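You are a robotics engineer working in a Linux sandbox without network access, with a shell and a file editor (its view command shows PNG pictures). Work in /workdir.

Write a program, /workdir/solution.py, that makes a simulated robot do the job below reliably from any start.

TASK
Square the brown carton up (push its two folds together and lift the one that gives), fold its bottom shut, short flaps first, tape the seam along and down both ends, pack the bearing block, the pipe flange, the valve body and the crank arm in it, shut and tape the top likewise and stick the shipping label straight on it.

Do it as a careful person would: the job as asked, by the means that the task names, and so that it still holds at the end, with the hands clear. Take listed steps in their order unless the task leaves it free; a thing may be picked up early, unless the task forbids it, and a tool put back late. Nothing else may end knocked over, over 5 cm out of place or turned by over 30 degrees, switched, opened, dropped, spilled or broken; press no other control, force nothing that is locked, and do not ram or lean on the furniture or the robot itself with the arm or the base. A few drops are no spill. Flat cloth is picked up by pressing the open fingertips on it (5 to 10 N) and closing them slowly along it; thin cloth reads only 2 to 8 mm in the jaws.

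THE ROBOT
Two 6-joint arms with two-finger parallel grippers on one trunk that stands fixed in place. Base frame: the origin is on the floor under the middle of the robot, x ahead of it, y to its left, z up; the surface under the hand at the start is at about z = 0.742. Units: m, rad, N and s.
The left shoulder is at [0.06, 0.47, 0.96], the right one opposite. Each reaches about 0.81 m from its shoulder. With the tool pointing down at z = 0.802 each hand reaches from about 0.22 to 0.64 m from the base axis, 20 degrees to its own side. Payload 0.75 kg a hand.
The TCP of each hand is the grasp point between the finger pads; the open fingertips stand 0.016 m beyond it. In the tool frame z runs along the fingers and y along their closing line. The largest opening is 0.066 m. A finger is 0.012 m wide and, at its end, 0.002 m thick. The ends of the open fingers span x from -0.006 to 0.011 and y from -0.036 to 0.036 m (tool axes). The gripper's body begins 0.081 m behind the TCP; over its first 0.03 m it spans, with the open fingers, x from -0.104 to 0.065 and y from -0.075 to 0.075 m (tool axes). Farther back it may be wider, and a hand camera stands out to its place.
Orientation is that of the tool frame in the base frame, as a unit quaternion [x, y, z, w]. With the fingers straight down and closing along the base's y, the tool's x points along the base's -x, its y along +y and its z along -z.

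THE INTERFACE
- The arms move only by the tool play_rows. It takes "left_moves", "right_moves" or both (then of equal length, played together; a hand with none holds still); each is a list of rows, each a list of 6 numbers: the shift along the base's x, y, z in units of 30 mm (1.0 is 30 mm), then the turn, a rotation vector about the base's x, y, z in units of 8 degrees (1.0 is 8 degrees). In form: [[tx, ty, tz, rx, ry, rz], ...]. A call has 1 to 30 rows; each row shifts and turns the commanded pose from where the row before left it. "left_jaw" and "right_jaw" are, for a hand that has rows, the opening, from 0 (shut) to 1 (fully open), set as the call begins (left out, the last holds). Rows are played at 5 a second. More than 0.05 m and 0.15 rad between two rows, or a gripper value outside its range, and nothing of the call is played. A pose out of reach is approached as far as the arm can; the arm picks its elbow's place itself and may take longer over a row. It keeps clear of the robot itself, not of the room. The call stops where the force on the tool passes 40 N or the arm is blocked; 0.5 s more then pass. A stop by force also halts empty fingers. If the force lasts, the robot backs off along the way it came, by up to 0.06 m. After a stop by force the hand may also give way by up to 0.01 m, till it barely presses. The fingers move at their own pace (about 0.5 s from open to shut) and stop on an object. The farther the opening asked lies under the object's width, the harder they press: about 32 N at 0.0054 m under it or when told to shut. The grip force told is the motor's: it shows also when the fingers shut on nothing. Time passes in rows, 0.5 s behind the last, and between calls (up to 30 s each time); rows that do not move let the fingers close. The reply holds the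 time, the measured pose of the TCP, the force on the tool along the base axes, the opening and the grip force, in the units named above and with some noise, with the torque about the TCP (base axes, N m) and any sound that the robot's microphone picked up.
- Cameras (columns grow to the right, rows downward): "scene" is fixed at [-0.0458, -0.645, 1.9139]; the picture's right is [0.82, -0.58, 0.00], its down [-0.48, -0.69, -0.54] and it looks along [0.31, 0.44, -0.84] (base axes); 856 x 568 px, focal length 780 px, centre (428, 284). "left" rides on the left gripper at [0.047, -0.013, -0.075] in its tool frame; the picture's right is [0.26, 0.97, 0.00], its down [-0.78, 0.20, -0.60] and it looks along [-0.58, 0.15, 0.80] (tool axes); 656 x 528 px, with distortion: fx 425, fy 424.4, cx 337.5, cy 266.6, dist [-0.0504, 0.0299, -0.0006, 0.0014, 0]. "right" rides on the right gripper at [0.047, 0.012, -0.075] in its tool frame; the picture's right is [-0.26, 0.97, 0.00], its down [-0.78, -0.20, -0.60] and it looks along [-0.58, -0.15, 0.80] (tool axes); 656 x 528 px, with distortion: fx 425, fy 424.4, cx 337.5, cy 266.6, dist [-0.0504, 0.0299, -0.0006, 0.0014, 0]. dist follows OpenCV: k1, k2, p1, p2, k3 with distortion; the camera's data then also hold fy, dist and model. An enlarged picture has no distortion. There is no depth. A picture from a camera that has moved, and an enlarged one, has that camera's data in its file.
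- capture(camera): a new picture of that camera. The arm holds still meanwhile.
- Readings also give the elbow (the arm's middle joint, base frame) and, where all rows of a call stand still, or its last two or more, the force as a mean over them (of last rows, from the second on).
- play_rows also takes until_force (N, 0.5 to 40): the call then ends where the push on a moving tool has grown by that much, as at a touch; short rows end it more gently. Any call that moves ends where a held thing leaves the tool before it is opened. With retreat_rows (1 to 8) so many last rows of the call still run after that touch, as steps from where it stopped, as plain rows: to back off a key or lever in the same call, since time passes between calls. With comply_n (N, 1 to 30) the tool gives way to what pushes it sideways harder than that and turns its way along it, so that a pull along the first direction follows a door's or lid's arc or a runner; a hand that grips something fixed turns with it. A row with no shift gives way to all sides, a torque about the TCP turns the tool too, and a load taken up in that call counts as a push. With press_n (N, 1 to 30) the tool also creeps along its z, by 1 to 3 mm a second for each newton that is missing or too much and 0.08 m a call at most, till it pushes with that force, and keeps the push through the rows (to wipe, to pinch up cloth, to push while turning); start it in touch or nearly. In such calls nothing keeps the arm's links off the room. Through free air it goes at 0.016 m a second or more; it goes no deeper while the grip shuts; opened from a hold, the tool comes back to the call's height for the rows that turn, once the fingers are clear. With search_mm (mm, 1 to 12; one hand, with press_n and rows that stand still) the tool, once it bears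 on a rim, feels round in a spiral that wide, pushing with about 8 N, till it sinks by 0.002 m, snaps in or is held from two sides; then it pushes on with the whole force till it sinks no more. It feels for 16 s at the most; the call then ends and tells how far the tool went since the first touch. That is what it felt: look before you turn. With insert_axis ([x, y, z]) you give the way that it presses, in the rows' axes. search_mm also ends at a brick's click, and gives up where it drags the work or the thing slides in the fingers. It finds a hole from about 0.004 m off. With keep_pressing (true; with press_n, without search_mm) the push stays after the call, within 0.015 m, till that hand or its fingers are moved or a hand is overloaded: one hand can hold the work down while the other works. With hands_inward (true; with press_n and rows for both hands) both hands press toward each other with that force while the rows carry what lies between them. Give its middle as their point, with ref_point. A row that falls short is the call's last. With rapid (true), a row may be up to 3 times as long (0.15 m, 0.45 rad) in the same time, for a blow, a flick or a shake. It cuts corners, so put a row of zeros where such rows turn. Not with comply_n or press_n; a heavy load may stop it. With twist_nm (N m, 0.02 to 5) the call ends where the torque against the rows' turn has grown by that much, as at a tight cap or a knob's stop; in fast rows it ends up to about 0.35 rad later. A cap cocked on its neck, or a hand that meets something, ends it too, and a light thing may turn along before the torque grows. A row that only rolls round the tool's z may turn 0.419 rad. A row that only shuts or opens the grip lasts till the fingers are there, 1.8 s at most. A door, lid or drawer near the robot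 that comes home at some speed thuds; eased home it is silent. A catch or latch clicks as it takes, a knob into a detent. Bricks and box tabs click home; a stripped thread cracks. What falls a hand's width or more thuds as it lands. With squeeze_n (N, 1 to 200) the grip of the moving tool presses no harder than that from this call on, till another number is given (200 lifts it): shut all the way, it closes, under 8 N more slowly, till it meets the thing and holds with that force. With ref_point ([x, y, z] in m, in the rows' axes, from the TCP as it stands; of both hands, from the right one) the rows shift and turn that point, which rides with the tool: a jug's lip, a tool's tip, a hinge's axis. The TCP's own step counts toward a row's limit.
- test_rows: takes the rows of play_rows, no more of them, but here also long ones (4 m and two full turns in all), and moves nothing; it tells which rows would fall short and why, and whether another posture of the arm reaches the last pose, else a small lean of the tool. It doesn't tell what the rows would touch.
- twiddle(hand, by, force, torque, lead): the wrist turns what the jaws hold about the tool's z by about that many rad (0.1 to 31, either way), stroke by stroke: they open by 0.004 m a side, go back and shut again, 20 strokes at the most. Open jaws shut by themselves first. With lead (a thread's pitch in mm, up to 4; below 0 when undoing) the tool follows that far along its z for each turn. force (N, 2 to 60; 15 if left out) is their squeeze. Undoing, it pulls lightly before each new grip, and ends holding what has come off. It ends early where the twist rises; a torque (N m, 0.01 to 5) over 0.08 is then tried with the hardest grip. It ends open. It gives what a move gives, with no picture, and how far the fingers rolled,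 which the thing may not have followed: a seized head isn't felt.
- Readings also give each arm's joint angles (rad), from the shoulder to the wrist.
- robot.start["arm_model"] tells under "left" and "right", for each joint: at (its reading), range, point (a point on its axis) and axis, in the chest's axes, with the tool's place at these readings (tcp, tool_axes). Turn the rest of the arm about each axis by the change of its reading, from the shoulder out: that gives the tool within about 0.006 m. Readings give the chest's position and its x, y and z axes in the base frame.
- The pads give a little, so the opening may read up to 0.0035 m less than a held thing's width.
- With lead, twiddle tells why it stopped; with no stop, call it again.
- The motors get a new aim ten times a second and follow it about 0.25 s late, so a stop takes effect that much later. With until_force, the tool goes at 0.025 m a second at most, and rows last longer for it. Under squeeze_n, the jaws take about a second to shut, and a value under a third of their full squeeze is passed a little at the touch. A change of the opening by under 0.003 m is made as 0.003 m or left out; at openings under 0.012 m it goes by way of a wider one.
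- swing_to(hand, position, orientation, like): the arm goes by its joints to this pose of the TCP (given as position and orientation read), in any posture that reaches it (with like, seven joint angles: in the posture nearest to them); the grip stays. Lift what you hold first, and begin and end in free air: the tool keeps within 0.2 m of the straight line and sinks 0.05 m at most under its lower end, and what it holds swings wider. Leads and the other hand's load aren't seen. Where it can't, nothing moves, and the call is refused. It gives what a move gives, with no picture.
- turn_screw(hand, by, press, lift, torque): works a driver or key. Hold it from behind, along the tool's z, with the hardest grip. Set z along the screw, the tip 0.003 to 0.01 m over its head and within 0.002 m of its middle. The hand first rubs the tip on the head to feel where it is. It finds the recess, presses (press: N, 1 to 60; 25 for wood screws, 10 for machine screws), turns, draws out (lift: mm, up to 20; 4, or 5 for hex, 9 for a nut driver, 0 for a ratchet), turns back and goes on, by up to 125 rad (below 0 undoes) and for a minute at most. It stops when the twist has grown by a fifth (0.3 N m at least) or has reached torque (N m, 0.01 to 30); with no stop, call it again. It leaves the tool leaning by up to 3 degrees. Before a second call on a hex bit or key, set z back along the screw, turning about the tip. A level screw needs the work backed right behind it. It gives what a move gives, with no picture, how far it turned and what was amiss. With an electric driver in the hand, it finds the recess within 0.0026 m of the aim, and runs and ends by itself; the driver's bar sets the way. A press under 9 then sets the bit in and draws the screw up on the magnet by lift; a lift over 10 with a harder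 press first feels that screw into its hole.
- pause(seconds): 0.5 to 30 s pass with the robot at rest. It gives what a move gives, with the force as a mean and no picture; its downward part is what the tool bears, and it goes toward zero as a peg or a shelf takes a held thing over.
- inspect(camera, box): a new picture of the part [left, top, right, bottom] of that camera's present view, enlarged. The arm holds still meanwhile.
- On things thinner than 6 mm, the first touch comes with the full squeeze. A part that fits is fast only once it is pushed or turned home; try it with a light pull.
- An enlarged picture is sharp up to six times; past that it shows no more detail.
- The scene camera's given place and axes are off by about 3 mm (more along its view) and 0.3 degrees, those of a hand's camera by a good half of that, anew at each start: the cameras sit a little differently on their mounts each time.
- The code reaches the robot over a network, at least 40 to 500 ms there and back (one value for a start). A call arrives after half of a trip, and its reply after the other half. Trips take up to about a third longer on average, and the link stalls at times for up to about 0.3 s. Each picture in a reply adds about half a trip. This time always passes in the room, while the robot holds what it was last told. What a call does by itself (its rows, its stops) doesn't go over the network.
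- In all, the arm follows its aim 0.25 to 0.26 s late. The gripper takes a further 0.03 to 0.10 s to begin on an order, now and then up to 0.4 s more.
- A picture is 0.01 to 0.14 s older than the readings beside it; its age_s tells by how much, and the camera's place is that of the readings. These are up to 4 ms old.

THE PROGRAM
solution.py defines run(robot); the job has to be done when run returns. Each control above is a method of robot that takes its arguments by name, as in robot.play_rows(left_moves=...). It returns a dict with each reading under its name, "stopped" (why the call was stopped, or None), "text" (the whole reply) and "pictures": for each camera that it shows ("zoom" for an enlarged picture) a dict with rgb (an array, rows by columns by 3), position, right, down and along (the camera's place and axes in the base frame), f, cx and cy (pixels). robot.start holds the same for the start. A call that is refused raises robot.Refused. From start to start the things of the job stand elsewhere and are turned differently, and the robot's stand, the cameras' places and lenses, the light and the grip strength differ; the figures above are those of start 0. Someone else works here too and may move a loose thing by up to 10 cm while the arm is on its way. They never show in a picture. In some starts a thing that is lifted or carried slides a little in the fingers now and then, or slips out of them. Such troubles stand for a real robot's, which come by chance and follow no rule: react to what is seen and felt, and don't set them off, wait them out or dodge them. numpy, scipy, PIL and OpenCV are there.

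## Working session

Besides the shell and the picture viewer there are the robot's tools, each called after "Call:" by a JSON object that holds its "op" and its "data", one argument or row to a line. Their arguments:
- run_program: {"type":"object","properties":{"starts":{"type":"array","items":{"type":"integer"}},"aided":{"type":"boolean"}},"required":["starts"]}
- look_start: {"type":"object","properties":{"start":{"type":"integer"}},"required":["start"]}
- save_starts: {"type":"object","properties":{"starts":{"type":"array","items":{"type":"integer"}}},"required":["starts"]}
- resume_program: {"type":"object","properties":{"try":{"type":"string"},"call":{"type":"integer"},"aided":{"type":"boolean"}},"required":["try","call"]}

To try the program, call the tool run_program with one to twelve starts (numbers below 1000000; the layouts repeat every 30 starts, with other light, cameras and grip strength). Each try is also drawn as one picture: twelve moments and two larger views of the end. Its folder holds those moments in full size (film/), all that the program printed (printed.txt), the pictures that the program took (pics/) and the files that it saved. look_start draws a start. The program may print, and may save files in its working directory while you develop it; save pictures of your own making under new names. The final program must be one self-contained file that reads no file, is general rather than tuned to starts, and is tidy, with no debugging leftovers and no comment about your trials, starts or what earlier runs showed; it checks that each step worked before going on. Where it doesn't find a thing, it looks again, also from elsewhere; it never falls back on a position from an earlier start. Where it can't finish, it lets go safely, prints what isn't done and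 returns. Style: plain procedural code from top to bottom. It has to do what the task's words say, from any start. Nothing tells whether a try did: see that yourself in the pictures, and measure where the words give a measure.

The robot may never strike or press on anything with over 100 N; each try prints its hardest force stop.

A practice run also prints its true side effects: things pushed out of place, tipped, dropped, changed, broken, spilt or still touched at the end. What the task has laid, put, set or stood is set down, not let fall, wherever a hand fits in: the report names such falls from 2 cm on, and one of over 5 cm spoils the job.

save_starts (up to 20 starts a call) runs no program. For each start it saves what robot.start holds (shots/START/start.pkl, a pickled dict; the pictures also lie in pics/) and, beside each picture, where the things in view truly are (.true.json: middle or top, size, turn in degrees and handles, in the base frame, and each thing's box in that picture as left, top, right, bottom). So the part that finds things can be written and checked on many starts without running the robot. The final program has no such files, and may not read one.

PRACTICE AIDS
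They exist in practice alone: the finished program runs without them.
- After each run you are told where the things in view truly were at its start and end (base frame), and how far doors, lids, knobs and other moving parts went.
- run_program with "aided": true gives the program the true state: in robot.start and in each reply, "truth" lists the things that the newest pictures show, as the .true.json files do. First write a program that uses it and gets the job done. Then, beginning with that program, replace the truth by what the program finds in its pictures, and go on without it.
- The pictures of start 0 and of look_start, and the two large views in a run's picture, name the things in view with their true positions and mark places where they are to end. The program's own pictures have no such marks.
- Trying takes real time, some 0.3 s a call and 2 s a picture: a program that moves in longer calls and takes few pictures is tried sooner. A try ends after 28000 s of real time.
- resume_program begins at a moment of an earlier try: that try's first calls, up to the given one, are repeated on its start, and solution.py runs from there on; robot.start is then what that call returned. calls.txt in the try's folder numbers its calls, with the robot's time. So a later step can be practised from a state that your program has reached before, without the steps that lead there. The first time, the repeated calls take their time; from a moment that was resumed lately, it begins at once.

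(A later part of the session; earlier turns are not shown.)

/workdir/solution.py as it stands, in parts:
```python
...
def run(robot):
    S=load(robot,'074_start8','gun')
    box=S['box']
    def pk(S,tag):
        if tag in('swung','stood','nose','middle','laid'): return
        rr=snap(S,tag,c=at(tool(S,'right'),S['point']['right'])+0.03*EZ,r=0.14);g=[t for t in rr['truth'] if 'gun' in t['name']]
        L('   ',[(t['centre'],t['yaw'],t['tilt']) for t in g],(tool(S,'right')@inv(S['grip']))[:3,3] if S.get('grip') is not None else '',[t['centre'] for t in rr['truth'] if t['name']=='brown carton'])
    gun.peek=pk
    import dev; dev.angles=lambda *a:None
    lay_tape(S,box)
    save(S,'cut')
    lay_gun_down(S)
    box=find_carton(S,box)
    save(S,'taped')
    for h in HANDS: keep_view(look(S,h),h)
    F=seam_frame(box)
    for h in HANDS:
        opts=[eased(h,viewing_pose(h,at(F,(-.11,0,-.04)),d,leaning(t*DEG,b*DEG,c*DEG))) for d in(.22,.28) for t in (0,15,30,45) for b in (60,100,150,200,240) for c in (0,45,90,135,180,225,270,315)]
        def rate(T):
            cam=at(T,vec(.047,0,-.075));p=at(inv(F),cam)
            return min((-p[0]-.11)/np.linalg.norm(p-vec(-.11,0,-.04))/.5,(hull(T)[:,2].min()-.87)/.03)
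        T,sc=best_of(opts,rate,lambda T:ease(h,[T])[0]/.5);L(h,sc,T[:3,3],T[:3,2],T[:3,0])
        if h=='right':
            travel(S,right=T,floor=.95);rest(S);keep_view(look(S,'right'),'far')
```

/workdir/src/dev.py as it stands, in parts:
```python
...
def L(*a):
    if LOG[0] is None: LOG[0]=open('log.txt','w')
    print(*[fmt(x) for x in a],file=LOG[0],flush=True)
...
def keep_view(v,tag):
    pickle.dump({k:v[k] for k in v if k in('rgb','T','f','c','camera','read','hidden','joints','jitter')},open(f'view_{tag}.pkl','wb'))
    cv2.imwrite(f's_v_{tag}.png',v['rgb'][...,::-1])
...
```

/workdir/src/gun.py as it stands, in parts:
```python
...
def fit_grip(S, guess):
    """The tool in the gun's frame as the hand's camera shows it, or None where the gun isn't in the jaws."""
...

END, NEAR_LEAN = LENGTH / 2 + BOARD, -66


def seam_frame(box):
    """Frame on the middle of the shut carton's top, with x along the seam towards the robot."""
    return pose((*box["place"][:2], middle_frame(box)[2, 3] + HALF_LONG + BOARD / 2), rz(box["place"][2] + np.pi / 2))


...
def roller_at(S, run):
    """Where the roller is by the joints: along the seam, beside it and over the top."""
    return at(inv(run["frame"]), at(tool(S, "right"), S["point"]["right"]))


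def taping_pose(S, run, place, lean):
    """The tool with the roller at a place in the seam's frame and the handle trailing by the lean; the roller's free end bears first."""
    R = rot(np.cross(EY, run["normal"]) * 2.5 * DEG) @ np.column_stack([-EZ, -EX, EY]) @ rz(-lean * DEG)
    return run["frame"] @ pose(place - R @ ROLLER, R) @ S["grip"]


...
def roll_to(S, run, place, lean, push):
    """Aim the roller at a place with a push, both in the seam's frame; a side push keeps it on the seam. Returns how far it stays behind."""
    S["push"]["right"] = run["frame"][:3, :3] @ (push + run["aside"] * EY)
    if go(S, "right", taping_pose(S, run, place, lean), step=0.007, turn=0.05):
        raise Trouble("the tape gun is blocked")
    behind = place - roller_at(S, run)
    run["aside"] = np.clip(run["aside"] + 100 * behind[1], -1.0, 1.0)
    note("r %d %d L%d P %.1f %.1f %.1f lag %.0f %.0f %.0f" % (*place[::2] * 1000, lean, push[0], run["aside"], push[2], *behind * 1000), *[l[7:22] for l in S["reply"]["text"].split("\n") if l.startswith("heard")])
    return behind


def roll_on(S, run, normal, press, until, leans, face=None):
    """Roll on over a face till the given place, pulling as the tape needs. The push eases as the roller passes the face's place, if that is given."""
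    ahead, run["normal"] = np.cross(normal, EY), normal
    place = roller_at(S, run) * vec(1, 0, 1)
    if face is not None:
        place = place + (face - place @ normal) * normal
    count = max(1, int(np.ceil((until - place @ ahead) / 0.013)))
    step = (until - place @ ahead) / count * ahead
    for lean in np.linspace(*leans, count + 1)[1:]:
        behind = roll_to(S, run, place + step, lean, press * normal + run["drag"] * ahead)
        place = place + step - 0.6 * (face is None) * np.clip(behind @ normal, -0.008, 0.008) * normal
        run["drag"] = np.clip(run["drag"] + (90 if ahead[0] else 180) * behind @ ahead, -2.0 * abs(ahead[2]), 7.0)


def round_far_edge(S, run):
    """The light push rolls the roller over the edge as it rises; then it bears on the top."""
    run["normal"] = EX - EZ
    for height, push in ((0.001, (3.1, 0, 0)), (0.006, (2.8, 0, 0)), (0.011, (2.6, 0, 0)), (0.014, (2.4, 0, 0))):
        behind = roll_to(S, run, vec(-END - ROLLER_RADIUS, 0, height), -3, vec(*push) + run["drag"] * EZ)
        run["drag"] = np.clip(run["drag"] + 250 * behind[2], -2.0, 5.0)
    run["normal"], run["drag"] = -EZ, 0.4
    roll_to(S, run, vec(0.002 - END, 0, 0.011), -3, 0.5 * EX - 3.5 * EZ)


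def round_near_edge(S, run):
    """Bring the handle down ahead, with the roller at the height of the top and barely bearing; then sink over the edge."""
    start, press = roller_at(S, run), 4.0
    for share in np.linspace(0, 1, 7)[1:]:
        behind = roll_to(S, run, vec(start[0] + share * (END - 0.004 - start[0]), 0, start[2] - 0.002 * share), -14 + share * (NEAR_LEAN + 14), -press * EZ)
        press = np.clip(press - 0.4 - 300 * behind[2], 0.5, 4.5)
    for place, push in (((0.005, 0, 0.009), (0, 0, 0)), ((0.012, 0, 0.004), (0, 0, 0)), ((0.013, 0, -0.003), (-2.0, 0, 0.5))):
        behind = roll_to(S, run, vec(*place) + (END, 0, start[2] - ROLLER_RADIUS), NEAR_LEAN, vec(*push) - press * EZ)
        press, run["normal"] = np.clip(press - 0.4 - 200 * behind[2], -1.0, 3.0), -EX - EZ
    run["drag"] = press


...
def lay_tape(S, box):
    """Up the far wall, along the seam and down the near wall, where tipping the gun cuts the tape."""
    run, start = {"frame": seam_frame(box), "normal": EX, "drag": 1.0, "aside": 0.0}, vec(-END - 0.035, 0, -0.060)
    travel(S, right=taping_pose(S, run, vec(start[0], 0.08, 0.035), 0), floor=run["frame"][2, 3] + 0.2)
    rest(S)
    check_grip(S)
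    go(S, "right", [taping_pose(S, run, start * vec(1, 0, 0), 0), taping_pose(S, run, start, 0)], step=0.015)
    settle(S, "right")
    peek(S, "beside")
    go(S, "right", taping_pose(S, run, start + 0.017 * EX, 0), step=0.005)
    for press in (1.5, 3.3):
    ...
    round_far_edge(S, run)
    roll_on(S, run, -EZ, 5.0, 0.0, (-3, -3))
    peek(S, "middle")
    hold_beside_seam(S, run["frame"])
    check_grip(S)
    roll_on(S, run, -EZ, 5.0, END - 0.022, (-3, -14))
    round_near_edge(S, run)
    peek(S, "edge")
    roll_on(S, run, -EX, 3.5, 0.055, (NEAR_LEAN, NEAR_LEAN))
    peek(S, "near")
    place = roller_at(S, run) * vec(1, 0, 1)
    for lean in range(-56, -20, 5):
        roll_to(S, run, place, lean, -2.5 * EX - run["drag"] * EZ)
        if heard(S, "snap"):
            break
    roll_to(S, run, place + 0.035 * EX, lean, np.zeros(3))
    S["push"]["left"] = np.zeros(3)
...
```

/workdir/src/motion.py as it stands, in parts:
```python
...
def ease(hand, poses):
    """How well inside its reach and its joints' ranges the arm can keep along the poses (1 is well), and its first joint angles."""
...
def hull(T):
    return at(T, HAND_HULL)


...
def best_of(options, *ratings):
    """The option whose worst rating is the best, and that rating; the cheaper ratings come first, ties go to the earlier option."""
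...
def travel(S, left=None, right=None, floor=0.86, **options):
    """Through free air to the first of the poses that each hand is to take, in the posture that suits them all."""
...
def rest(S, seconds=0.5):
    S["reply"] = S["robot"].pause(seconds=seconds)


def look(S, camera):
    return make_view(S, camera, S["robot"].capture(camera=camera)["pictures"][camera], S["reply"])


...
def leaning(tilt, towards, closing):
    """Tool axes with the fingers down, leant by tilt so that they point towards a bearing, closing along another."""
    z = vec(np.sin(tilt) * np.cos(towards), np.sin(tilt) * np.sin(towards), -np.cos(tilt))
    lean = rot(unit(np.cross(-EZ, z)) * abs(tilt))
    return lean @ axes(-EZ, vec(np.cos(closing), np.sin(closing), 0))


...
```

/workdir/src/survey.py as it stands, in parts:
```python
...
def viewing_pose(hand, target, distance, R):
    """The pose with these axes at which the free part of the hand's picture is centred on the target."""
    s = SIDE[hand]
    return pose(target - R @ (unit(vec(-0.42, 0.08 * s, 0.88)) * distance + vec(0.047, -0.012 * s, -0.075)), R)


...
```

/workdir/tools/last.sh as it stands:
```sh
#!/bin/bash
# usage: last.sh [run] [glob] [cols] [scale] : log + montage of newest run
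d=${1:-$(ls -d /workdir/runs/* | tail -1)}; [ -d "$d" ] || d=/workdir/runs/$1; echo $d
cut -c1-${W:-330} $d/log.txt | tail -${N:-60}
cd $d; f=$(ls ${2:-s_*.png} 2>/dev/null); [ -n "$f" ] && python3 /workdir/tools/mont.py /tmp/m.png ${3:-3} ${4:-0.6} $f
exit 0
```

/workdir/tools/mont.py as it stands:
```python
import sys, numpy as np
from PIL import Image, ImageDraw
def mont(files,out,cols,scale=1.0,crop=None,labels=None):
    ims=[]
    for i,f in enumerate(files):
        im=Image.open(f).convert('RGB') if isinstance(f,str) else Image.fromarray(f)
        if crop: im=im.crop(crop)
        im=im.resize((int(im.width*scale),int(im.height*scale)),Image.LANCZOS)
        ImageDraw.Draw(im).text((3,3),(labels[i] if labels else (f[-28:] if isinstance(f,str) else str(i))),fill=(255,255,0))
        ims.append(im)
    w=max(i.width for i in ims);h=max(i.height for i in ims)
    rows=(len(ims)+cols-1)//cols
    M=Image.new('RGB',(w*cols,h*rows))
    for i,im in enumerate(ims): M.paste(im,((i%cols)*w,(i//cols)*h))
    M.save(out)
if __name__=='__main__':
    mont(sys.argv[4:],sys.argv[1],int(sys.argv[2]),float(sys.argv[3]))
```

Call:
{"op": "resume_program", "data": {
  "try": "074_start8",
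  "call": 614,
  "aided": true
}}

```text
start 8: the program ran to its end; ended at 1004 s after 86 calls; force stops 0; side effects: none; picture: runs/075_start8/film.png
truly, at the start (base frame, m): brown carton middle [0.447, 0.015, 0.744], turned -75.0 degrees; bearing block middle [0.4, 0.297, 0.754], turned 110.0 degrees; brown carton inside top [0.404, 0.003, 0.82], turned -75.0 degrees; pipe flange middle [0.323, -0.298, 0.757], turned 79.0 degrees; valve body middle [0.474, 0.313, 0.757], turned -98.0 degrees; crank arm middle [0.445, -0.506, 0.752], turned -4.0 degrees; shipping label middle [0.586, 0.265, 0.815], turned -107.0 degrees; brown carton back bottom flap middle [0.4, -0.153, 0.753], turned to 0.0 degrees (shut 90.0, open 0.0); brown carton front bottom flap middle [0.361, -0.008, 0.744], turned to 0.0 degrees (shut 90.0, open 0.0); brown carton left wall middle [0.438, 0.049, 0.75], turned to 2.0 degrees (shut 90.0, open 0.0); brown carton left bottom flap middle [0.356, 0.027, 0.75], turned to 0.0 degrees (shut 90.0, open 0.0); brown carton back wall middle [0.485, -0.13, 0.753], turned to 178.0 degrees (shut 90.0, open 0.0); brown carton left top flap middle [0.52, 0.07, 0.75], turned to 0.0 degrees (shut 90.0, open 0.0); label feeder middle [0.611, 0.258, 0.777], turned -107.0 degrees; brown carton front top flap middle [0.533, 0.037, 0.744], turned to 0.0 degrees (shut 90.0, open 0.0); brown carton back top flap middle [0.571, -0.107, 0.753], turned to 0.0 degrees (shut 90.0, open 0.0)
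truly, at the end (base frame, m): brown carton middle [0.405, 0.05, 0.794], turned -17.0 degrees; shipping label middle [0.586, 0.265, 0.815], turned -107.0 degrees; brown carton right top flap middle [0.452, -0.043, 0.841], turned to 90.0 degrees (shut 90.0, open 0.0); brown carton right wall middle [0.488, -0.055, 0.794], turned to 91.3 degrees (shut 90.0, open 0.0); brown carton left top flap middle [0.31, -0.003, 0.841], turned to 90.0 degrees (shut 90.0, open 0.0); brown carton back top flap middle [0.368, -0.059, 0.845], turned to 90.2 degrees (shut 90.0, open 0.0); brown carton front top flap middle [0.394, 0.014, 0.845], turned to 90.3 degrees (shut 90.0, open 0.0); brown carton back wall middle [0.357, -0.096, 0.794], turned to 88.7 degrees (shut 90.0, open 0.0); brown carton left wall middle [0.274, 0.009, 0.794], turned to 91.3 degrees (shut 90.0, open 0.0); brown carton back bottom flap middle [0.368, -0.059, 0.744], turned to 90.0 degrees (shut 90.0, open 0.0); red tape gun middle [0.516, -0.388, 0.769], turned -11.0 degrees; brown carton left bottom flap middle [0.31, -0.003, 0.747], turned to 89.7 degrees (shut 90.0, open 0.0); leaflet middle [0.863, -0.191, 0.873], turned -90.0 degrees; label feeder middle [0.611, 0.258, 0.777], turned -107.0 degrees
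truly, parts that move: brown carton back bottom flap turns from 90 (shut) to 0 (open) degrees: 0 at the start, 0 to 90.1 on the way, 90 at the end; brown carton front bottom flap turns from 90 (shut) to 0 (open) degrees: 0 at the start, 0 to 0 on the way, 0 at the end; brown carton left wall turns from 90 (shut) to 0 (open) degrees: 2 at the start, 2 to 91.3 on the way, 91.3 at the end; brown carton left bottom flap turns from 90 (shut) to 0 (open) degrees: 0 at the start, 0 to 89.7 on the way, 89.7 at the end; brown carton back wall turns from 90 (shut) to 0 (open) degrees: 178 at the start, 88.7 to 178 on the way, 88.7 at the end; brown carton left top flap turns from 90 (shut) to 0 (open) degrees: 0 at the start, 0 to 90.2 on the way, 90 at the end; brown carton front top flap turns from 90 (shut) to 0 (open) degrees: 0 at the start, 0 to 90.3 on the way, 90.3 at the end; brown carton back top flap turns from 90 (shut) to 0 (open) degrees: 0 at the start, 0 to 90.3 on the way, 90.2 at the end
```

```bash
cd /workdir; W=130 N=75 tools/last.sh "" "s_*.png" 3 0.5
```

```text
/workdir/runs/075_start8
grip [1.6701, 0.2053, 1.8657] [0.1474, 2.7199, -0.2069] 36.2801 [[2.7, 329, 114], [1.7, 331, 111], [3.7, 334, 111]]
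    [[[0.566, -0.099, 0.929], -120.0, 89]] [0.5711, -0.1006, 0.9265] [[0.406, 0.04, 0.794]]
r -125 -60 L0 P 1.5 0.0 0.0 lag 1 0 0
r -125 -60 L0 P 3.3 -0.0 0.0 lag -5 -0 0 rip
r -125 -49 L0 P 3.3 0.0 1.0 lag -10 0 -1 snap, rip
r -125 -37 L-1 P 3.3 -0.1 0.9 lag -10 -1 1 rip
r -125 -26 L-1 P 3.3 -0.1 1.0 lag -10 0 1
r -125 -15 L-2 P 3.3 0.0 1.1 lag -10 1 -1 rip
r -125 -4 L-3 P 3.3 0.0 0.9 lag -10 -0 1
r -125 1 L-3 P 3.1 0.6 1.1 lag -17 6 -5
r -125 6 L-3 P 2.8 0.8 -0.1 lag -16 2 0
r -125 11 L-3 P 2.6 0.9 -0.0 lag -19 1 0
r -125 14 L-3 P 2.4 1.0 -0.0 lag -19 1 2
r -111 11 L-3 P 0.5 0.8 -3.5 lag -2 -2 1 rip
r -97 10 L-3 P 0.4 0.3 -5.0 lag 13 -6 0
r -85 10 L-3 P 1.6 0.5 -5.0 lag -14 3 -1 rip
r -73 10 L-3 P 0.3 0.6 -5.0 lag -3 0 -0
r -61 11 L-3 P 0.0 0.3 -5.0 lag 6 -3 -0
r -48 11 L-3 P 0.5 0.2 -5.0 lag 1 -1 -0 rip
r -36 11 L-3 P 0.6 0.3 -5.0 lag 0 1 -0 rip
r -24 11 L-3 P 0.6 0.2 -5.0 lag -0 -1 0
r -12 10 L-3 P 0.6 0.2 -5.0 lag -0 -0 -0 rip
r 0 11 L-3 P 0.6 0.2 -5.0 lag -0 -0 0 rip
grip [-1.1653, 0.1316, -1.1988] [0.1344, 0.5532, 0.0045] 35.727 [[-0.3, 342, 99], [-0.8, 342, 97], [0.6, 336, 101]]
r 17 9 L-4 P 0.6 0.1 -5.0 lag -2 -1 -0 rip
r 29 9 L-6 P 0.4 0.1 -5.0 lag 2 -1 -0
r 42 9 L-7 P 0.5 -0.0 -5.0 lag -1 -1 -0 rip
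r 54 10 L-9 P 0.4 0.0 -5.0 lag -0 0 -0 rip
r 66 10 L-10 P 0.4 -0.1 -5.0 lag 0 -1 -0
r 79 10 L-12 P 0.4 -0.1 -5.0 lag -1 -0 -0 rip
r 91 10 L-14 P 0.3 -0.1 -5.0 lag -0 -0 -0 rip
r 94 10 L-22 P -0.0 -0.1 -4.0 lag -1 1 -1
r 97 9 L-31 P -0.0 0.1 -3.8 lag 0 2 -2
r 100 9 L-40 P -0.0 0.2 -3.9 lag 1 1 -2
r 103 9 L-48 P -0.0 0.3 -4.1 lag 2 1 -2
r 106 8 L-57 P -0.0 0.5 -4.3 lag 1 2 -1
r 109 8 L-66 P -0.0 0.6 -4.1 lag 1 1 -0
r 118 7 L-66 P 0.0 0.6 -3.8 lag -3 -1 3
r 125 2 L-66 P 0.0 0.2 -2.7 lag -1 -4 13
r 126 -4 L-66 P -2.0 -0.1 0.8 lag 3 -3 -4
    [[[0.152, 0.03, 0.944], -15.0, 93]] [0.159, 0.0279, 0.9474] [[0.406, 0.041, 0.794]]
r 123 -11 L-66 P -3.5 -0.5 -0.1 lag 7 -4 -8 rip
r 118 -22 L-66 P -3.5 -0.8 -1.5 lag 5 -3 -2
r 115 -33 L-66 P -3.5 -1.0 -1.9 lag 4 -3 -2
r 112 -44 L-66 P -3.5 -1.0 -2.3 lag 2 -2 1
r 111 -55 L-66 P -3.5 -0.9 -2.1 lag 2 1 -8
    [[[0.164, 0.028, 0.894], -21.0, 92]] [0.1742, 0.0296, 0.9022] [[0.407, 0.041, 0.794]]
r 109 -47 L-56 P -2.5 -1.0 -3.6 lag 3 -5 9
r 109 -47 L-51 P -2.5 -1.0 -3.6 lag 4 -4 9
r 109 -47 L-46 P -2.5 -1.0 -3.6 lag 3 -2 5
r 109 -47 L-41 P -2.5 -1.0 -3.6 lag 0 -2 3
r 109 -47 L-36 P -2.5 -1.0 -3.6 lag -2 -1 1 snap
r 144 -47 L-36 P 0.0 -1.0 0.0 lag 2 -1 -1
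    [[[0.196, -0.007, 1.04], -21.0, 89]] [0.207, -0.0078, 1.0443] [[0.405, 0.05, 0.794]]
== saved cut call 680 t 965.8
grip [-6.5759, -0.1267, -0.4546] [-0.0335, -19.2711, 0.4284] 54.9968 [[-19.3, 434, 189], [-19.6, 433, 188], [7.1, 353, 30]]
lay 0.4238
laid [0.4692, 0.0007, -0.5345, -3.6571, -4.2945, 1.9184]
carton fit [0.3842, -0.0261] 73.5764 88.5992 [] 0.8667
== saved taped call 695 t 996.7
left 0.5999 [0.5953, 0.028, 0.9316] [0.3001, -0.7025, -0.6453] [0.9527, 0.2545, 0.166]
right 0.9716 [0.5655, -0.1419, 0.959] [0.1442, 0.3531, -0.9244] [0.6822, -0.7122, -0.1656]
```

View /tmp/m.png

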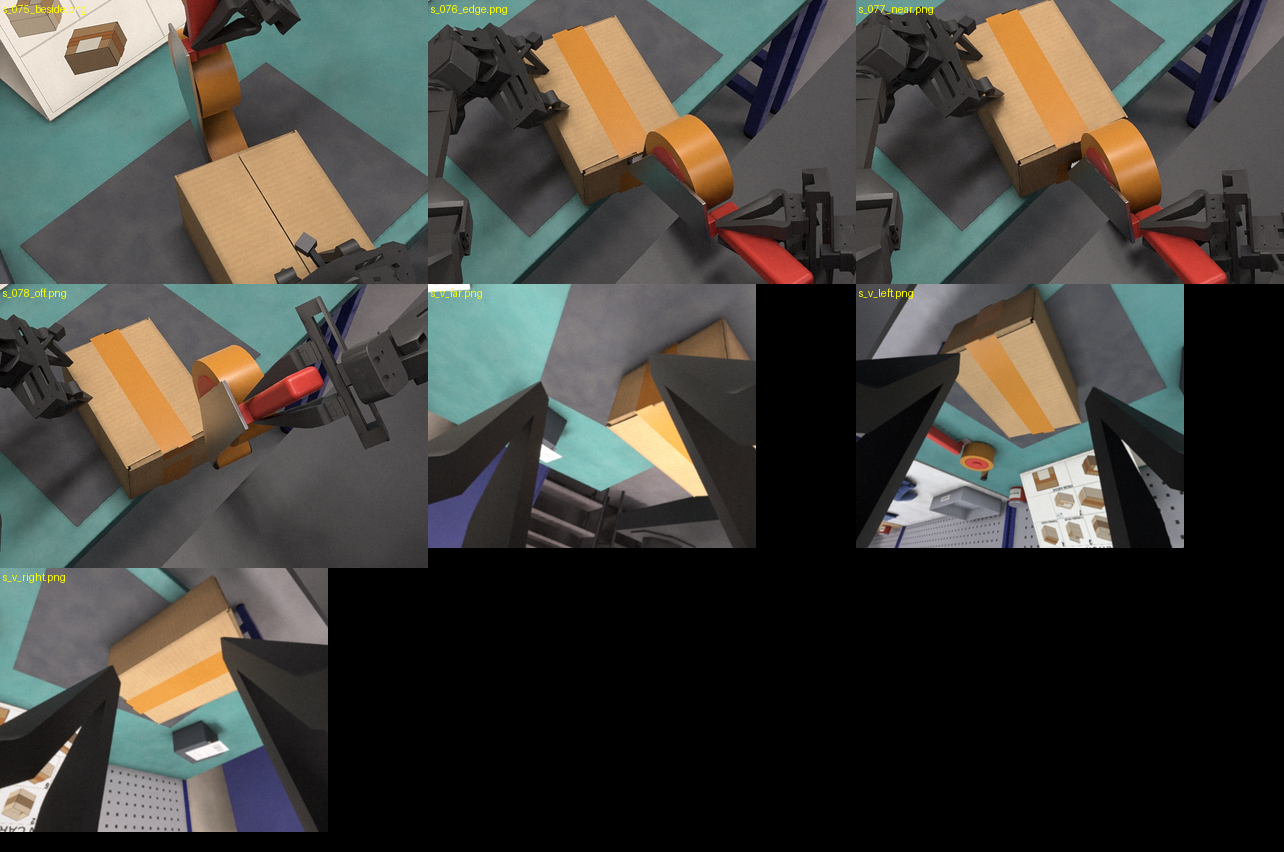

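```bash
cd /workdir/runs/075_start8; python3 - <<'E'
import cv2,numpy as np
a=cv2.imread('s_076_edge.png')[220:520,250:650];b=cv2.imread('s_077_near.png')[200:500,250:650];c=cv2.imread('s_078_off.png')[150:450,200:600]
d=cv2.imread('s_v_left.png')[0:150,150:350]
out=np.vstack([np.hstack([cv2.resize(x,(640,480),interpolation=cv2.INTER_CUBIC) for x in r]) for r in((a,b),(c,d))])
cv2.imwrite('/tmp/m.png',np.clip((out/255.)**.7*255,0,255).astype('u1'))
E
grep -E "^r |roll|wall" ../053_start8/log.txt | tail -22 | cut -c1-150
```

```text
roll [77.5433, 0.0, 17.9857] -50.25 [0.0, 0.0, -5.0] lag [-0.4865, 2.333, 1.2916] -1.5954 [] 0.0217
roll [89.5216, 0.0, 17.2108] -58.125 [0.0, 0.0, -5.0] lag [-1.1324, 3.2206, 2.2804] -1.1123 ['heard: rip'] 0.0217
roll [101.5, 0.0, 15.8425] -66.0 [0.0, 0.0, -5.0] lag [-1.0291, 3.71, 2.9524] -0.5558 ['heard: rip'] 0.022
    [['red tape gun', [0.21, 0.069, 1.032], -20.0, 90, [[0.122, 0.1, 1.052]]]] model [0.2112, 0.069, 1.0367] roller [0.1025, -0.0037, 0.0129] [2.3703,
roll [106.5291, 0.0, 12.8901] -66 [0.0, 0.0, -3.5] lag [1.2309, 0.8001, 0.0169] -0.4358 [] 0.022
roll [110.5291, 0.0, 12.8901] -66 [0.0, 0.0, -3.5] lag [3.4983, 0.4805, -0.073] -0.3637 [] 0.022
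roll [114.5291, 0.0, 12.8901] -66 [0.0, 0.0, -3.5] lag [3.7237, -0.4749, -0.1363] -0.435 [] 0.022
roll [118.5291, 0.0, 12.8901] -66 [0.0, 0.0, -3.5] lag [2.0289, -0.161, 0.1582] -0.4591 [] 0.022
roll [122.5291, 0.0, 12.8901] -66 [0.0, 0.0, -3.5] lag [-6.6523, -1.9466, 9.9921] -0.7511 [] 0.022
    [['red tape gun', [0.184, 0.076, 1.019], -20.0, 88, [[0.097, 0.107, 1.042]]]] model [0.1854, 0.0764, 1.0269] roller [0.1292, 0.0019, 0.0029] [9.06
roll [129.1814, 0.0, -8.6816] -66.0 [-3.0, 0.0, -0.0] lag [4.9787, -2.6987, -3.7207] -1.1559 ['heard: rip'] 0.022
roll [126.1942, 0.0, -20.2612] -66.0 [-3.0, 0.0, -0.6697] lag [3.1542, -3.4669, -2.5286] -1.676 [] 0.022
roll [124.3017, 0.0, -31.8408] -66.0 [-3.0, 0.0, -1.1249] lag [1.3198, -2.0818, -1.1287] -1.9882 ['heard: rip'] 0.022
roll [123.5098, 0.0, -43.4204] -66.0 [-3.0, 0.0, -1.328] lag [0.4428, -1.2647, -0.9422] -2.1779 [] 0.022
roll [123.2441, 0.0, -55.0] -66.0 [-3.0, 0.0, -1.4976] lag [0.4231, -0.5615, -1.0682] -2.2622 [] 0.022
wall carton [0.432, 0.052, 0.868] 153.0 90 fbf=90.3 ftf=6.9 kbf=90.2 kw=87.6 lbf=90 lw=92.4 rbf=90 rw=92.4
    [['red tape gun', [0.188, 0.075, 0.958], -20.0, 88, [[0.102, 0.106, 0.984]]]] model [0.1897, 0.0758, 0.9676] roller [0.1228, 0.0006, -0.0539] [4.2
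roll [122.821, 0.0, -53.9318] -58 [-3.0, -0.0, -1.0] lag [4.0565, -1.7161, 0.4021] -2.5196 [] 0.0224
roll [122.821, 0.0, -53.9318] -50 [-3.0, -0.0, -1.0] lag [6.933, -1.8372, -0.0375] -2.7952 [] 0.0224
roll [122.821, 0.0, -53.9318] -44 [-3.0, -0.0, -1.0] lag [7.744, -1.9045, -2.7488] -3.0 ['heard: snap'] 0.0224
    [['red tape gun', [0.233, 0.057, 0.992], -20.0, 90, [[0.162, 0.082, 1.051]]]] model [0.2371, 0.0559, 1.0037] roller [0.1151, 0.0019, -0.0512] [0.2
roll [157.821, 0.0, -53.9318] -44 [0.0, 0.0, 0.0] lag [1.5354, 1.8538, -2.1768] -2.7219 [] 0.0224
```

View /tmp/m.png

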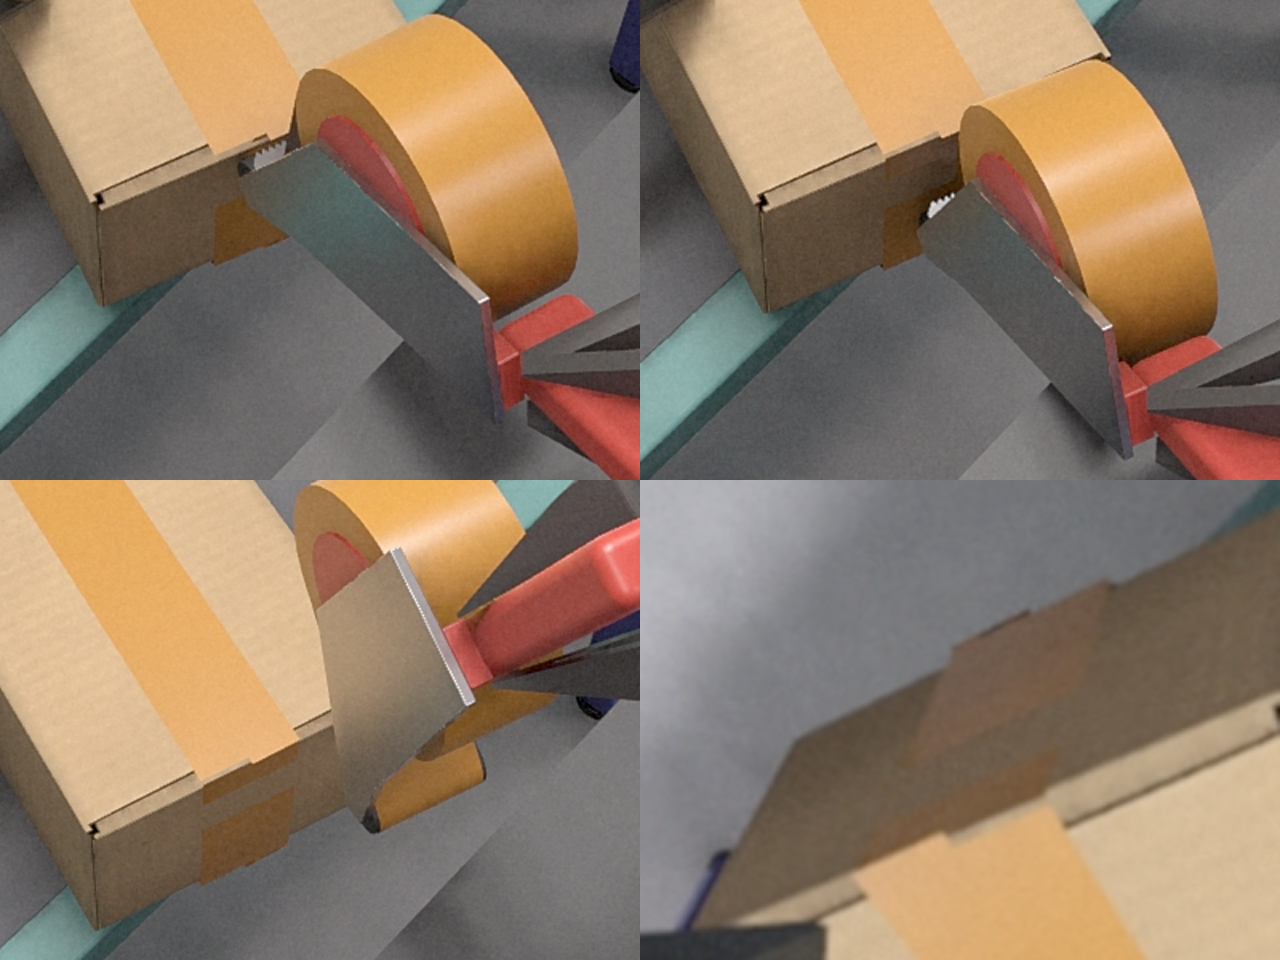

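```bash
cd /workdir
python3 - <<'E'
p='/workdir/src/gun.py';s=open(p).read()
s=s.replace('''R = rot(np.cross(EY, run["normal"]) * 2.5 * DEG) @''','''R = rot(np.cross(EY, run["cant"]) * DEG) @''')
s=s.replace('''END, NEAR_LEAN = LENGTH / 2 + BOARD, -66
''','''END, NEAR_LEAN = LENGTH / 2 + BOARD, -66
FAR_CANT, TOP_CANT, NEAR_CANT = 5 * EX, -3.5 * EZ, -8 * EX
''')
s=s.replace('''    ahead, run["normal"] = np.cross(normal, EY), normal
    place = roller_at(S, run) * vec(1, 0, 1)
''','''    ahead, place = np.cross(normal, EY), roller_at(S, run) * vec(1, 0, 1)
''')
s=s.replace('''    run["normal"] = EX - EZ
''','''    run["cant"] = FAR_CANT + TOP_CANT
''')
s=s.replace('''run["normal"], run["drag"] = -EZ, 0.4''','''run["cant"], run["drag"] = TOP_CANT, 0.4''')
s=s.replace('''    for share in np.linspace(0, 1, 7)[1:]:
        behind''','''    for share in np.linspace(0, 1, 7)[1:]:
        run["cant"], run["aside"] = TOP_CANT + share ** 2 * NEAR_CANT, 0.0
        behind''')
s=s.replace('''        press, run["normal"] = np.clip(press - 0.4 - 200 * behind[2], -1.0, 3.0), -EX - EZ
    run["drag"] = press''','''        press = np.clip(press - 0.4 - 200 * behind[2], -1.0, 3.0)
    run["cant"], run["drag"] = NEAR_CANT, press''')
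s=s.replace('''run["aside"] = np.clip(run["aside"] + 100 * behind[1], -1.0, 1.0)''','''run["aside"] = np.clip(run["aside"] + 100 * behind[1], -0.6, 0.6) * (lean > -20)''')
s=s.replace('''"normal": EX, "drag"''','''"cant": FAR_CANT, "drag"''')
s=s.replace('''roll_on(S, run, -EX, 3.5, 0.055, (NEAR_LEAN, NEAR_LEAN))''','''roll_on(S, run, -EX, 3.0, 0.055, (NEAR_LEAN, NEAR_LEAN))''')
open(p,'w').write(s)
p='/workdir/solution.py';s=open(p).read()
s=s.replace('''    gun.peek=pk''','''        if tag in('edge','near','off'): fit_grip(S,S['grip'])
    gun.peek=pk''')
s=s[:s.index("    F=seam_frame(box)")]+'''    F=seam_frame(box)
    opts=[viewing_pose('right',at(F,(-.11,0,-.03)),d,leaning(t*DEG,b*DEG,c*DEG)) for d in(.2,.25) for t in (0,15,30,45) for b in (60,100,150,200,240) for c in (0,45,90,135,180,225,270,315)]
    def rate(T):
        cam=at(T,vec(.047,0,-.075));p=at(inv(F),cam)
        return min((-p[0]-.11)/np.linalg.norm(p-vec(-.11,0,-.04))/.5,(hull(T)[:,2].min()-.87)/.03)
    T,sc=best_of(opts,rate,lambda T:ease('right',[T])[0]/.5);L(sc,T[:3,3],T[:3,2],T[:3,0])
    travel(S,right=T,floor=.95);rest(S);keep_view(look(S,'right'),'far')
'''
open(p,'w').write(s)
E
grep -n "def viewing_pose" -A12 src/survey.py
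```

```text
46:def viewing_pose(hand, target, distance, R):
47-    """The pose with these axes at which the free part of the hand's picture is centred on the target."""
48-    s = SIDE[hand]
49-    return pose(target - R @ (unit(vec(-0.42, 0.08 * s, 0.88)) * distance + vec(0.047, -0.012 * s, -0.075)), R)
50-
51-
52-def survey_poses(hand, target):
53-    s, poses = SIDE[hand], []
54-    for tilt, towards, yaw, distance in ((15, 50, -75, 0.40), (35, 20, -100, 0.36), (10, 70, -25, 0.40), (40, 85, -40, 0.33),
55-                                         (25, 60, 25, 0.38), (20, 45, 70, 0.36)):
56-        T = viewing_pose(hand, target, distance, leaning(tilt * DEG, -s * towards * DEG, np.pi / 2 + s * yaw * DEG))
57-        T[0, 3], T[2, 3] = np.clip(T[0, 3], 0.22, 0.5), max(T[2, 3], 0.92)
58-        while reach(hand, T) > 0.57:
```

Call:
{"op": "resume_program", "data": {
  "try": "074_start8",
  "call": 614,
  "aided": true
}}

```text
start 8: the program ran to its end; ended at 1004 s after 88 calls; force stops 0; side effects: none; picture: runs/076_start8/film.png
truly, at the start (base frame, m): brown carton middle [0.447, 0.015, 0.744], turned -75.0 degrees; bearing block middle [0.4, 0.297, 0.754], turned 110.0 degrees; brown carton inside top [0.404, 0.003, 0.82], turned -75.0 degrees; pipe flange middle [0.323, -0.298, 0.757], turned 79.0 degrees; valve body middle [0.474, 0.313, 0.757], turned -98.0 degrees; crank arm middle [0.445, -0.506, 0.752], turned -4.0 degrees; shipping label middle [0.586, 0.265, 0.815], turned -107.0 degrees; brown carton back bottom flap middle [0.4, -0.153, 0.753], turned to 0.0 degrees (shut 90.0, open 0.0); brown carton front bottom flap middle [0.361, -0.008, 0.744], turned to 0.0 degrees (shut 90.0, open 0.0); brown carton left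 wall middle [0.438, 0.049, 0.75], turned to 2.0 degrees (shut 90.0, open 0.0); brown carton left bottom flap middle [0.356, 0.027, 0.75], turned to 0.0 degrees (shut 90.0, open 0.0); brown carton back wall middle [0.485, -0.13, 0.753], turned to 178.0 degrees (shut 90.0, open 0.0); brown carton left top flap middle [0.52, 0.07, 0.75], turned to 0.0 degrees (shut 90.0, open 0.0); label feeder middle [0.611, 0.258, 0.777], turned -107.0 degrees; brown carton front top flap middle [0.533, 0.037, 0.744], turned to 0.0 degrees (shut 90.0, open 0.0); brown carton back top flap middle [0.571, -0.107, 0.753], turned to 0.0 degrees (shut 90.0, open 0.0)
truly, at the end (base frame, m): brown carton middle [0.402, 0.051, 0.794], turned -18.0 degrees; shipping label middle [0.586, 0.265, 0.815], turned -107.0 degrees; brown carton right top flap middle [0.447, -0.043, 0.841], turned to 90.0 degrees (shut 90.0, open 0.0); brown carton right wall middle [0.483, -0.056, 0.794], turned to 91.4 degrees (shut 90.0, open 0.0); brown carton back top flap middle [0.363, -0.057, 0.845], turned to 90.2 degrees (shut 90.0, open 0.0); brown carton left top flap middle [0.307, 0.0, 0.841], turned to 90.0 degrees (shut 90.0, open 0.0); brown carton front top flap middle [0.391, 0.015, 0.845], turned to 90.3 degrees (shut 90.0, open 0.0); brown carton back wall middle [0.352, -0.094, 0.794], turned to 88.6 degrees (shut 90.0, open 0.0); brown carton left wall middle [0.271, 0.013, 0.794], turned to 91.4 degrees (shut 90.0, open 0.0); brown carton back bottom flap middle [0.363, -0.057, 0.744], turned to 90.0 degrees (shut 90.0, open 0.0); red tape gun middle [0.522, -0.392, 0.769], turned -9.0 degrees; brown carton left bottom flap middle [0.307, 0.0, 0.747], turned to 89.7 degrees (shut 90.0,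 open 0.0); leaflet middle [0.863, -0.191, 0.873], turned -90.0 degrees; label feeder middle [0.611, 0.258, 0.777], turned -107.0 degrees
truly, parts that move: brown carton back bottom flap turns from 90 (shut) to 0 (open) degrees: 0 at the start, 0 to 90.1 on the way, 90 at the end; brown carton front bottom flap turns from 90 (shut) to 0 (open) degrees: 0 at the start, 0 to 0 on the way, 0 at the end; brown carton left wall turns from 90 (shut) to 0 (open) degrees: 2 at the start, 2 to 91.4 on the way, 91.4 at the end; brown carton left bottom flap turns from 90 (shut) to 0 (open) degrees: 0 at the start, 0 to 89.7 on the way, 89.7 at the end; brown carton back wall turns from 90 (shut) to 0 (open) degrees: 178 at the start, 88.6 to 178 on the way, 88.6 at the end; brown carton left top flap turns from 90 (shut) to 0 (open) degrees: 0 at the start, 0 to 90.2 on the way, 90 at the end; brown carton front top flap turns from 90 (shut) to 0 (open) degrees: 0 at the start, 0 to 90.3 on the way, 90.3 at the end; brown carton back top flap turns from 90 (shut) to 0 (open) degrees: 0 at the start, 0 to 90.3 on the way, 90.2 at the end
```

```bash
cd /workdir; W=110 N=80 tools/last.sh "" "s_*[rft].png" 3 0.5 | awk 'NR<18 || NR>30'
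```

```text
/workdir/runs/076_start8
grip [1.6124, 0.2148, 1.6074] [0.1667, -2.494, -0.0364] 41.4941 [[-2.8, 362, 130], [-3.2, 371, 129], [-2.5, 37
    [[[0.567, -0.102, 0.931], 72.0, 90]] [0.5717, -0.104, 0.9282] [[0.406, 0.04, 0.794]]
r -125 -60 L0 P 1.5 0.0 0.0 lag 2 0 -0
r -125 -60 L0 P 3.3 -0.3 0.0 lag -4 -3 1 rip
r -125 -49 L0 P 3.3 -0.3 1.0 lag -8 0 -0 snap, rip
r -125 -38 L-1 P 3.3 -0.2 0.9 lag -8 0 1 rip
r -125 -26 L-1 P 3.3 -0.1 1.1 lag -9 1 -1
r -125 -15 L-2 P 3.3 -0.1 1.0 lag -9 -0 0
r -125 -4 L-3 P 3.3 0.0 1.1 lag -9 1 -2 rip
r -125 1 L-3 P 3.1 0.6 0.8 lag -16 6 -6
r -125 6 L-3 P 2.8 0.6 -0.6 lag -18 3 -2
r -125 11 L-3 P 2.6 0.6 -1.1 lag -18 2 -0
r -125 14 L-3 P 2.4 0.6 -1.1 lag -20 0 2
r -111 11 L-3 P 0.5 0.5 -3.5 lag -3 -1 -0
r -96 11 L-3 P 0.4 -0.2 -5.0 lag 14 -7 1 rip
r -84 10 L-3 P 1.7 0.0 -5.0 lag -15 2 -1 rip
r 79 11 L-12 P 0.5 -0.2 -5.0 lag -1 0 -0 rip
r 91 11 L-14 P 0.4 -0.2 -5.0 lag -1 -0 -0
r 95 11 L-22 P -0.0 0.0 -4.0 lag -0 0 -1 rip
r 98 11 L-31 P -0.0 -0.0 -3.8 lag -0 -0 -2
r 100 10 L-40 P -0.0 0.0 -3.9 lag 1 1 -2
r 103 10 L-48 P -0.0 0.0 -4.1 lag 1 1 -2
r 106 10 L-57 P -0.0 0.0 -4.5 lag -1 1 -2
r 109 9 L-66 P -0.0 0.0 -4.5 lag -2 1 -0
r 118 8 L-66 P 0.0 -0.0 -4.2 lag 2 -1 1
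r 125 3 L-66 P 0.0 -0.0 -3.0 lag -8 -3 9
r 126 -3 L-66 P -2.0 -0.0 -0.2 lag -0 -4 -1 rip
    [[[0.147, 0.019, 0.943], -7.0, 94]] [0.1536, 0.0159, 0.9467] [[0.406, 0.043, 0.794]]
grip [-2.7559, -0.0308, 3.0295] [-0.0698, -11.6629, 0.9897] 56.5809 [[-11.7, 456, 85], [-13.4, 467, 75], [2.8,
r 126 -12 L-66 P -3.0 -0.0 -0.5 lag 3 -4 -5
r 125 -23 L-66 P -3.0 -0.0 -1.4 lag 2 -5 -2 rip
r 123 -33 L-66 P -3.0 -0.0 -1.8 lag 1 -4 -1 rip
r 122 -44 L-66 P -3.0 -0.0 -2.0 lag 1 -4 -2 snap, rip
r 122 -54 L-66 P -3.0 -0.0 -2.3 lag 1 -2 -4
    [[[0.155, 0.026, 0.894], -7.0, 91]] [0.1605, 0.0217, 0.8982] [[0.406, 0.042, 0.794]]
grip [5.8481, -0.1092, 2.8479] [-0.0444, -14.7892, 0.0748] 59.7082 [[-13.7, 478, 45], [-14.8, 486, 50], [10.0,
r 121 -51 L-56 P -2.5 -0.0 -2.9 lag 2 -6 6 rip
r 121 -51 L-51 P -2.5 -0.0 -2.9 lag 2 -7 7 snap
r 156 -51 L-51 P 0.0 -0.0 0.0 lag 4 -2 -1
    [[[0.2, -0.005, 1.04], -2.0, 93]] [0.2077, -0.0106, 1.0437] [[0.402, 0.051, 0.794]]
grip [-1.9345, 0.1972, 2.5336] [-0.0808, -14.8553, 0.1149] 59.7745 [[-14.3, 477, 118], [-14.9, 487, 119], [10.
== saved cut call 682 t 965.3
grip [-1.3237, -0.0496, 2.4029] [-0.0783, -13.4429, 0.398] 58.3624 [[-13.8, 479, 179], [-13.9, 448, 165], [-13
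lay 0.422
laid [0.1131, 0.0163, -1.5127, 6.1854, -3.9292, 1.3236]
carton fit [0.3805, -0.0241] 72.312 88.6613 [] 0.8757
== saved taped call 697 t 995.1
1.0 [0.5537, -0.1332, 0.9422] [-0.1228, 0.6964, -0.7071] [0.7363, 0.5417, 0.4056]
```

View /tmp/m.png

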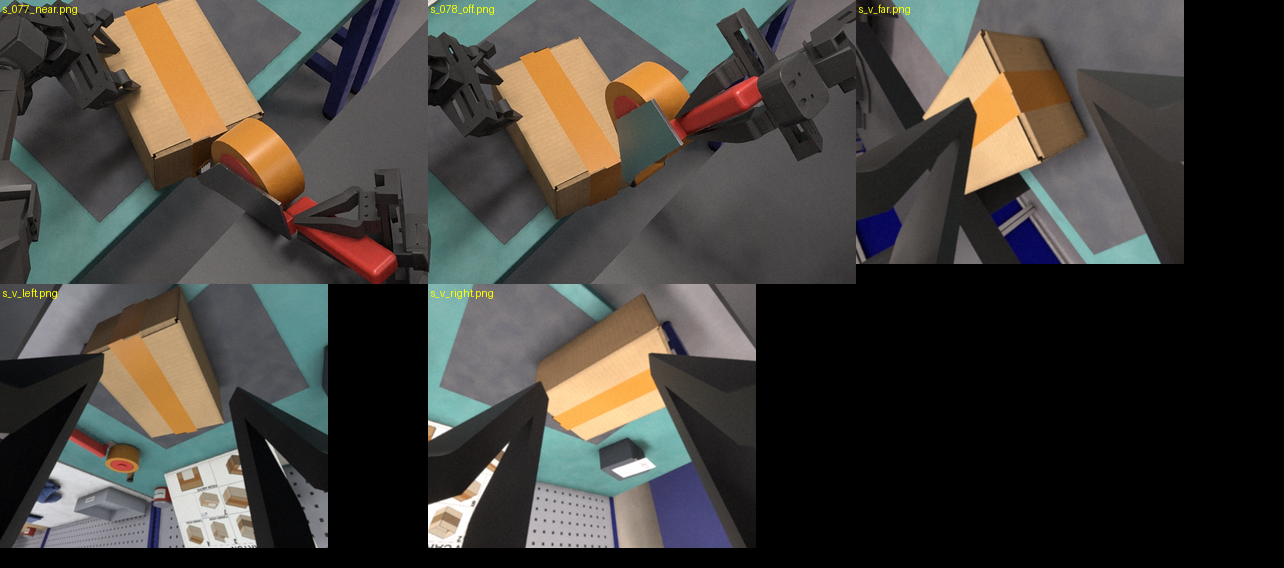

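```bash
cd /workdir/runs/076_start8; grep grip log.txt | cut -c1-200; ls f_*; python3 /workdir/tools/mont.py /tmp/m.png 3 0.85 $(ls f_* | head -6)
```

```text
grip [1.6124, 0.2148, 1.6074] [0.1667, -2.494, -0.0364] 41.4941 [[-2.8, 362, 130], [-3.2, 371, 129], [-2.5, 374, 131]]
grip [0.1979, 0.2393, -0.7759] [-0.4115, -3.4242, -0.1308] 44.9186 [[-4.0, 406, 174], [-4.6, 414, 179], [-3.4, 400, 185]]
grip [-2.7559, -0.0308, 3.0295] [-0.0698, -11.6629, 0.9897] 56.5809 [[-11.7, 456, 85], [-13.4, 467, 75], [2.8, 374, 42]]
grip [5.8481, -0.1092, 2.8479] [-0.0444, -14.7892, 0.0748] 59.7082 [[-13.7, 478, 45], [-14.8, 486, 50], [10.0, 338, 18]]
grip [-1.9345, 0.1972, 2.5336] [-0.0808, -14.8553, 0.1149] 59.7745 [[-14.3, 477, 118], [-14.9, 487, 119], [10.0, 343, 25]]
grip [-1.3237, -0.0496, 2.4029] [-0.0783, -13.4429, 0.398] 58.3624 [[-13.8, 479, 179], [-13.9, 448, 165], [-13.4, 481, 182]]
f_001.png
f_002.png
f_003.png
f_004.png
f_005.png
f_006.png
f_007.png
```

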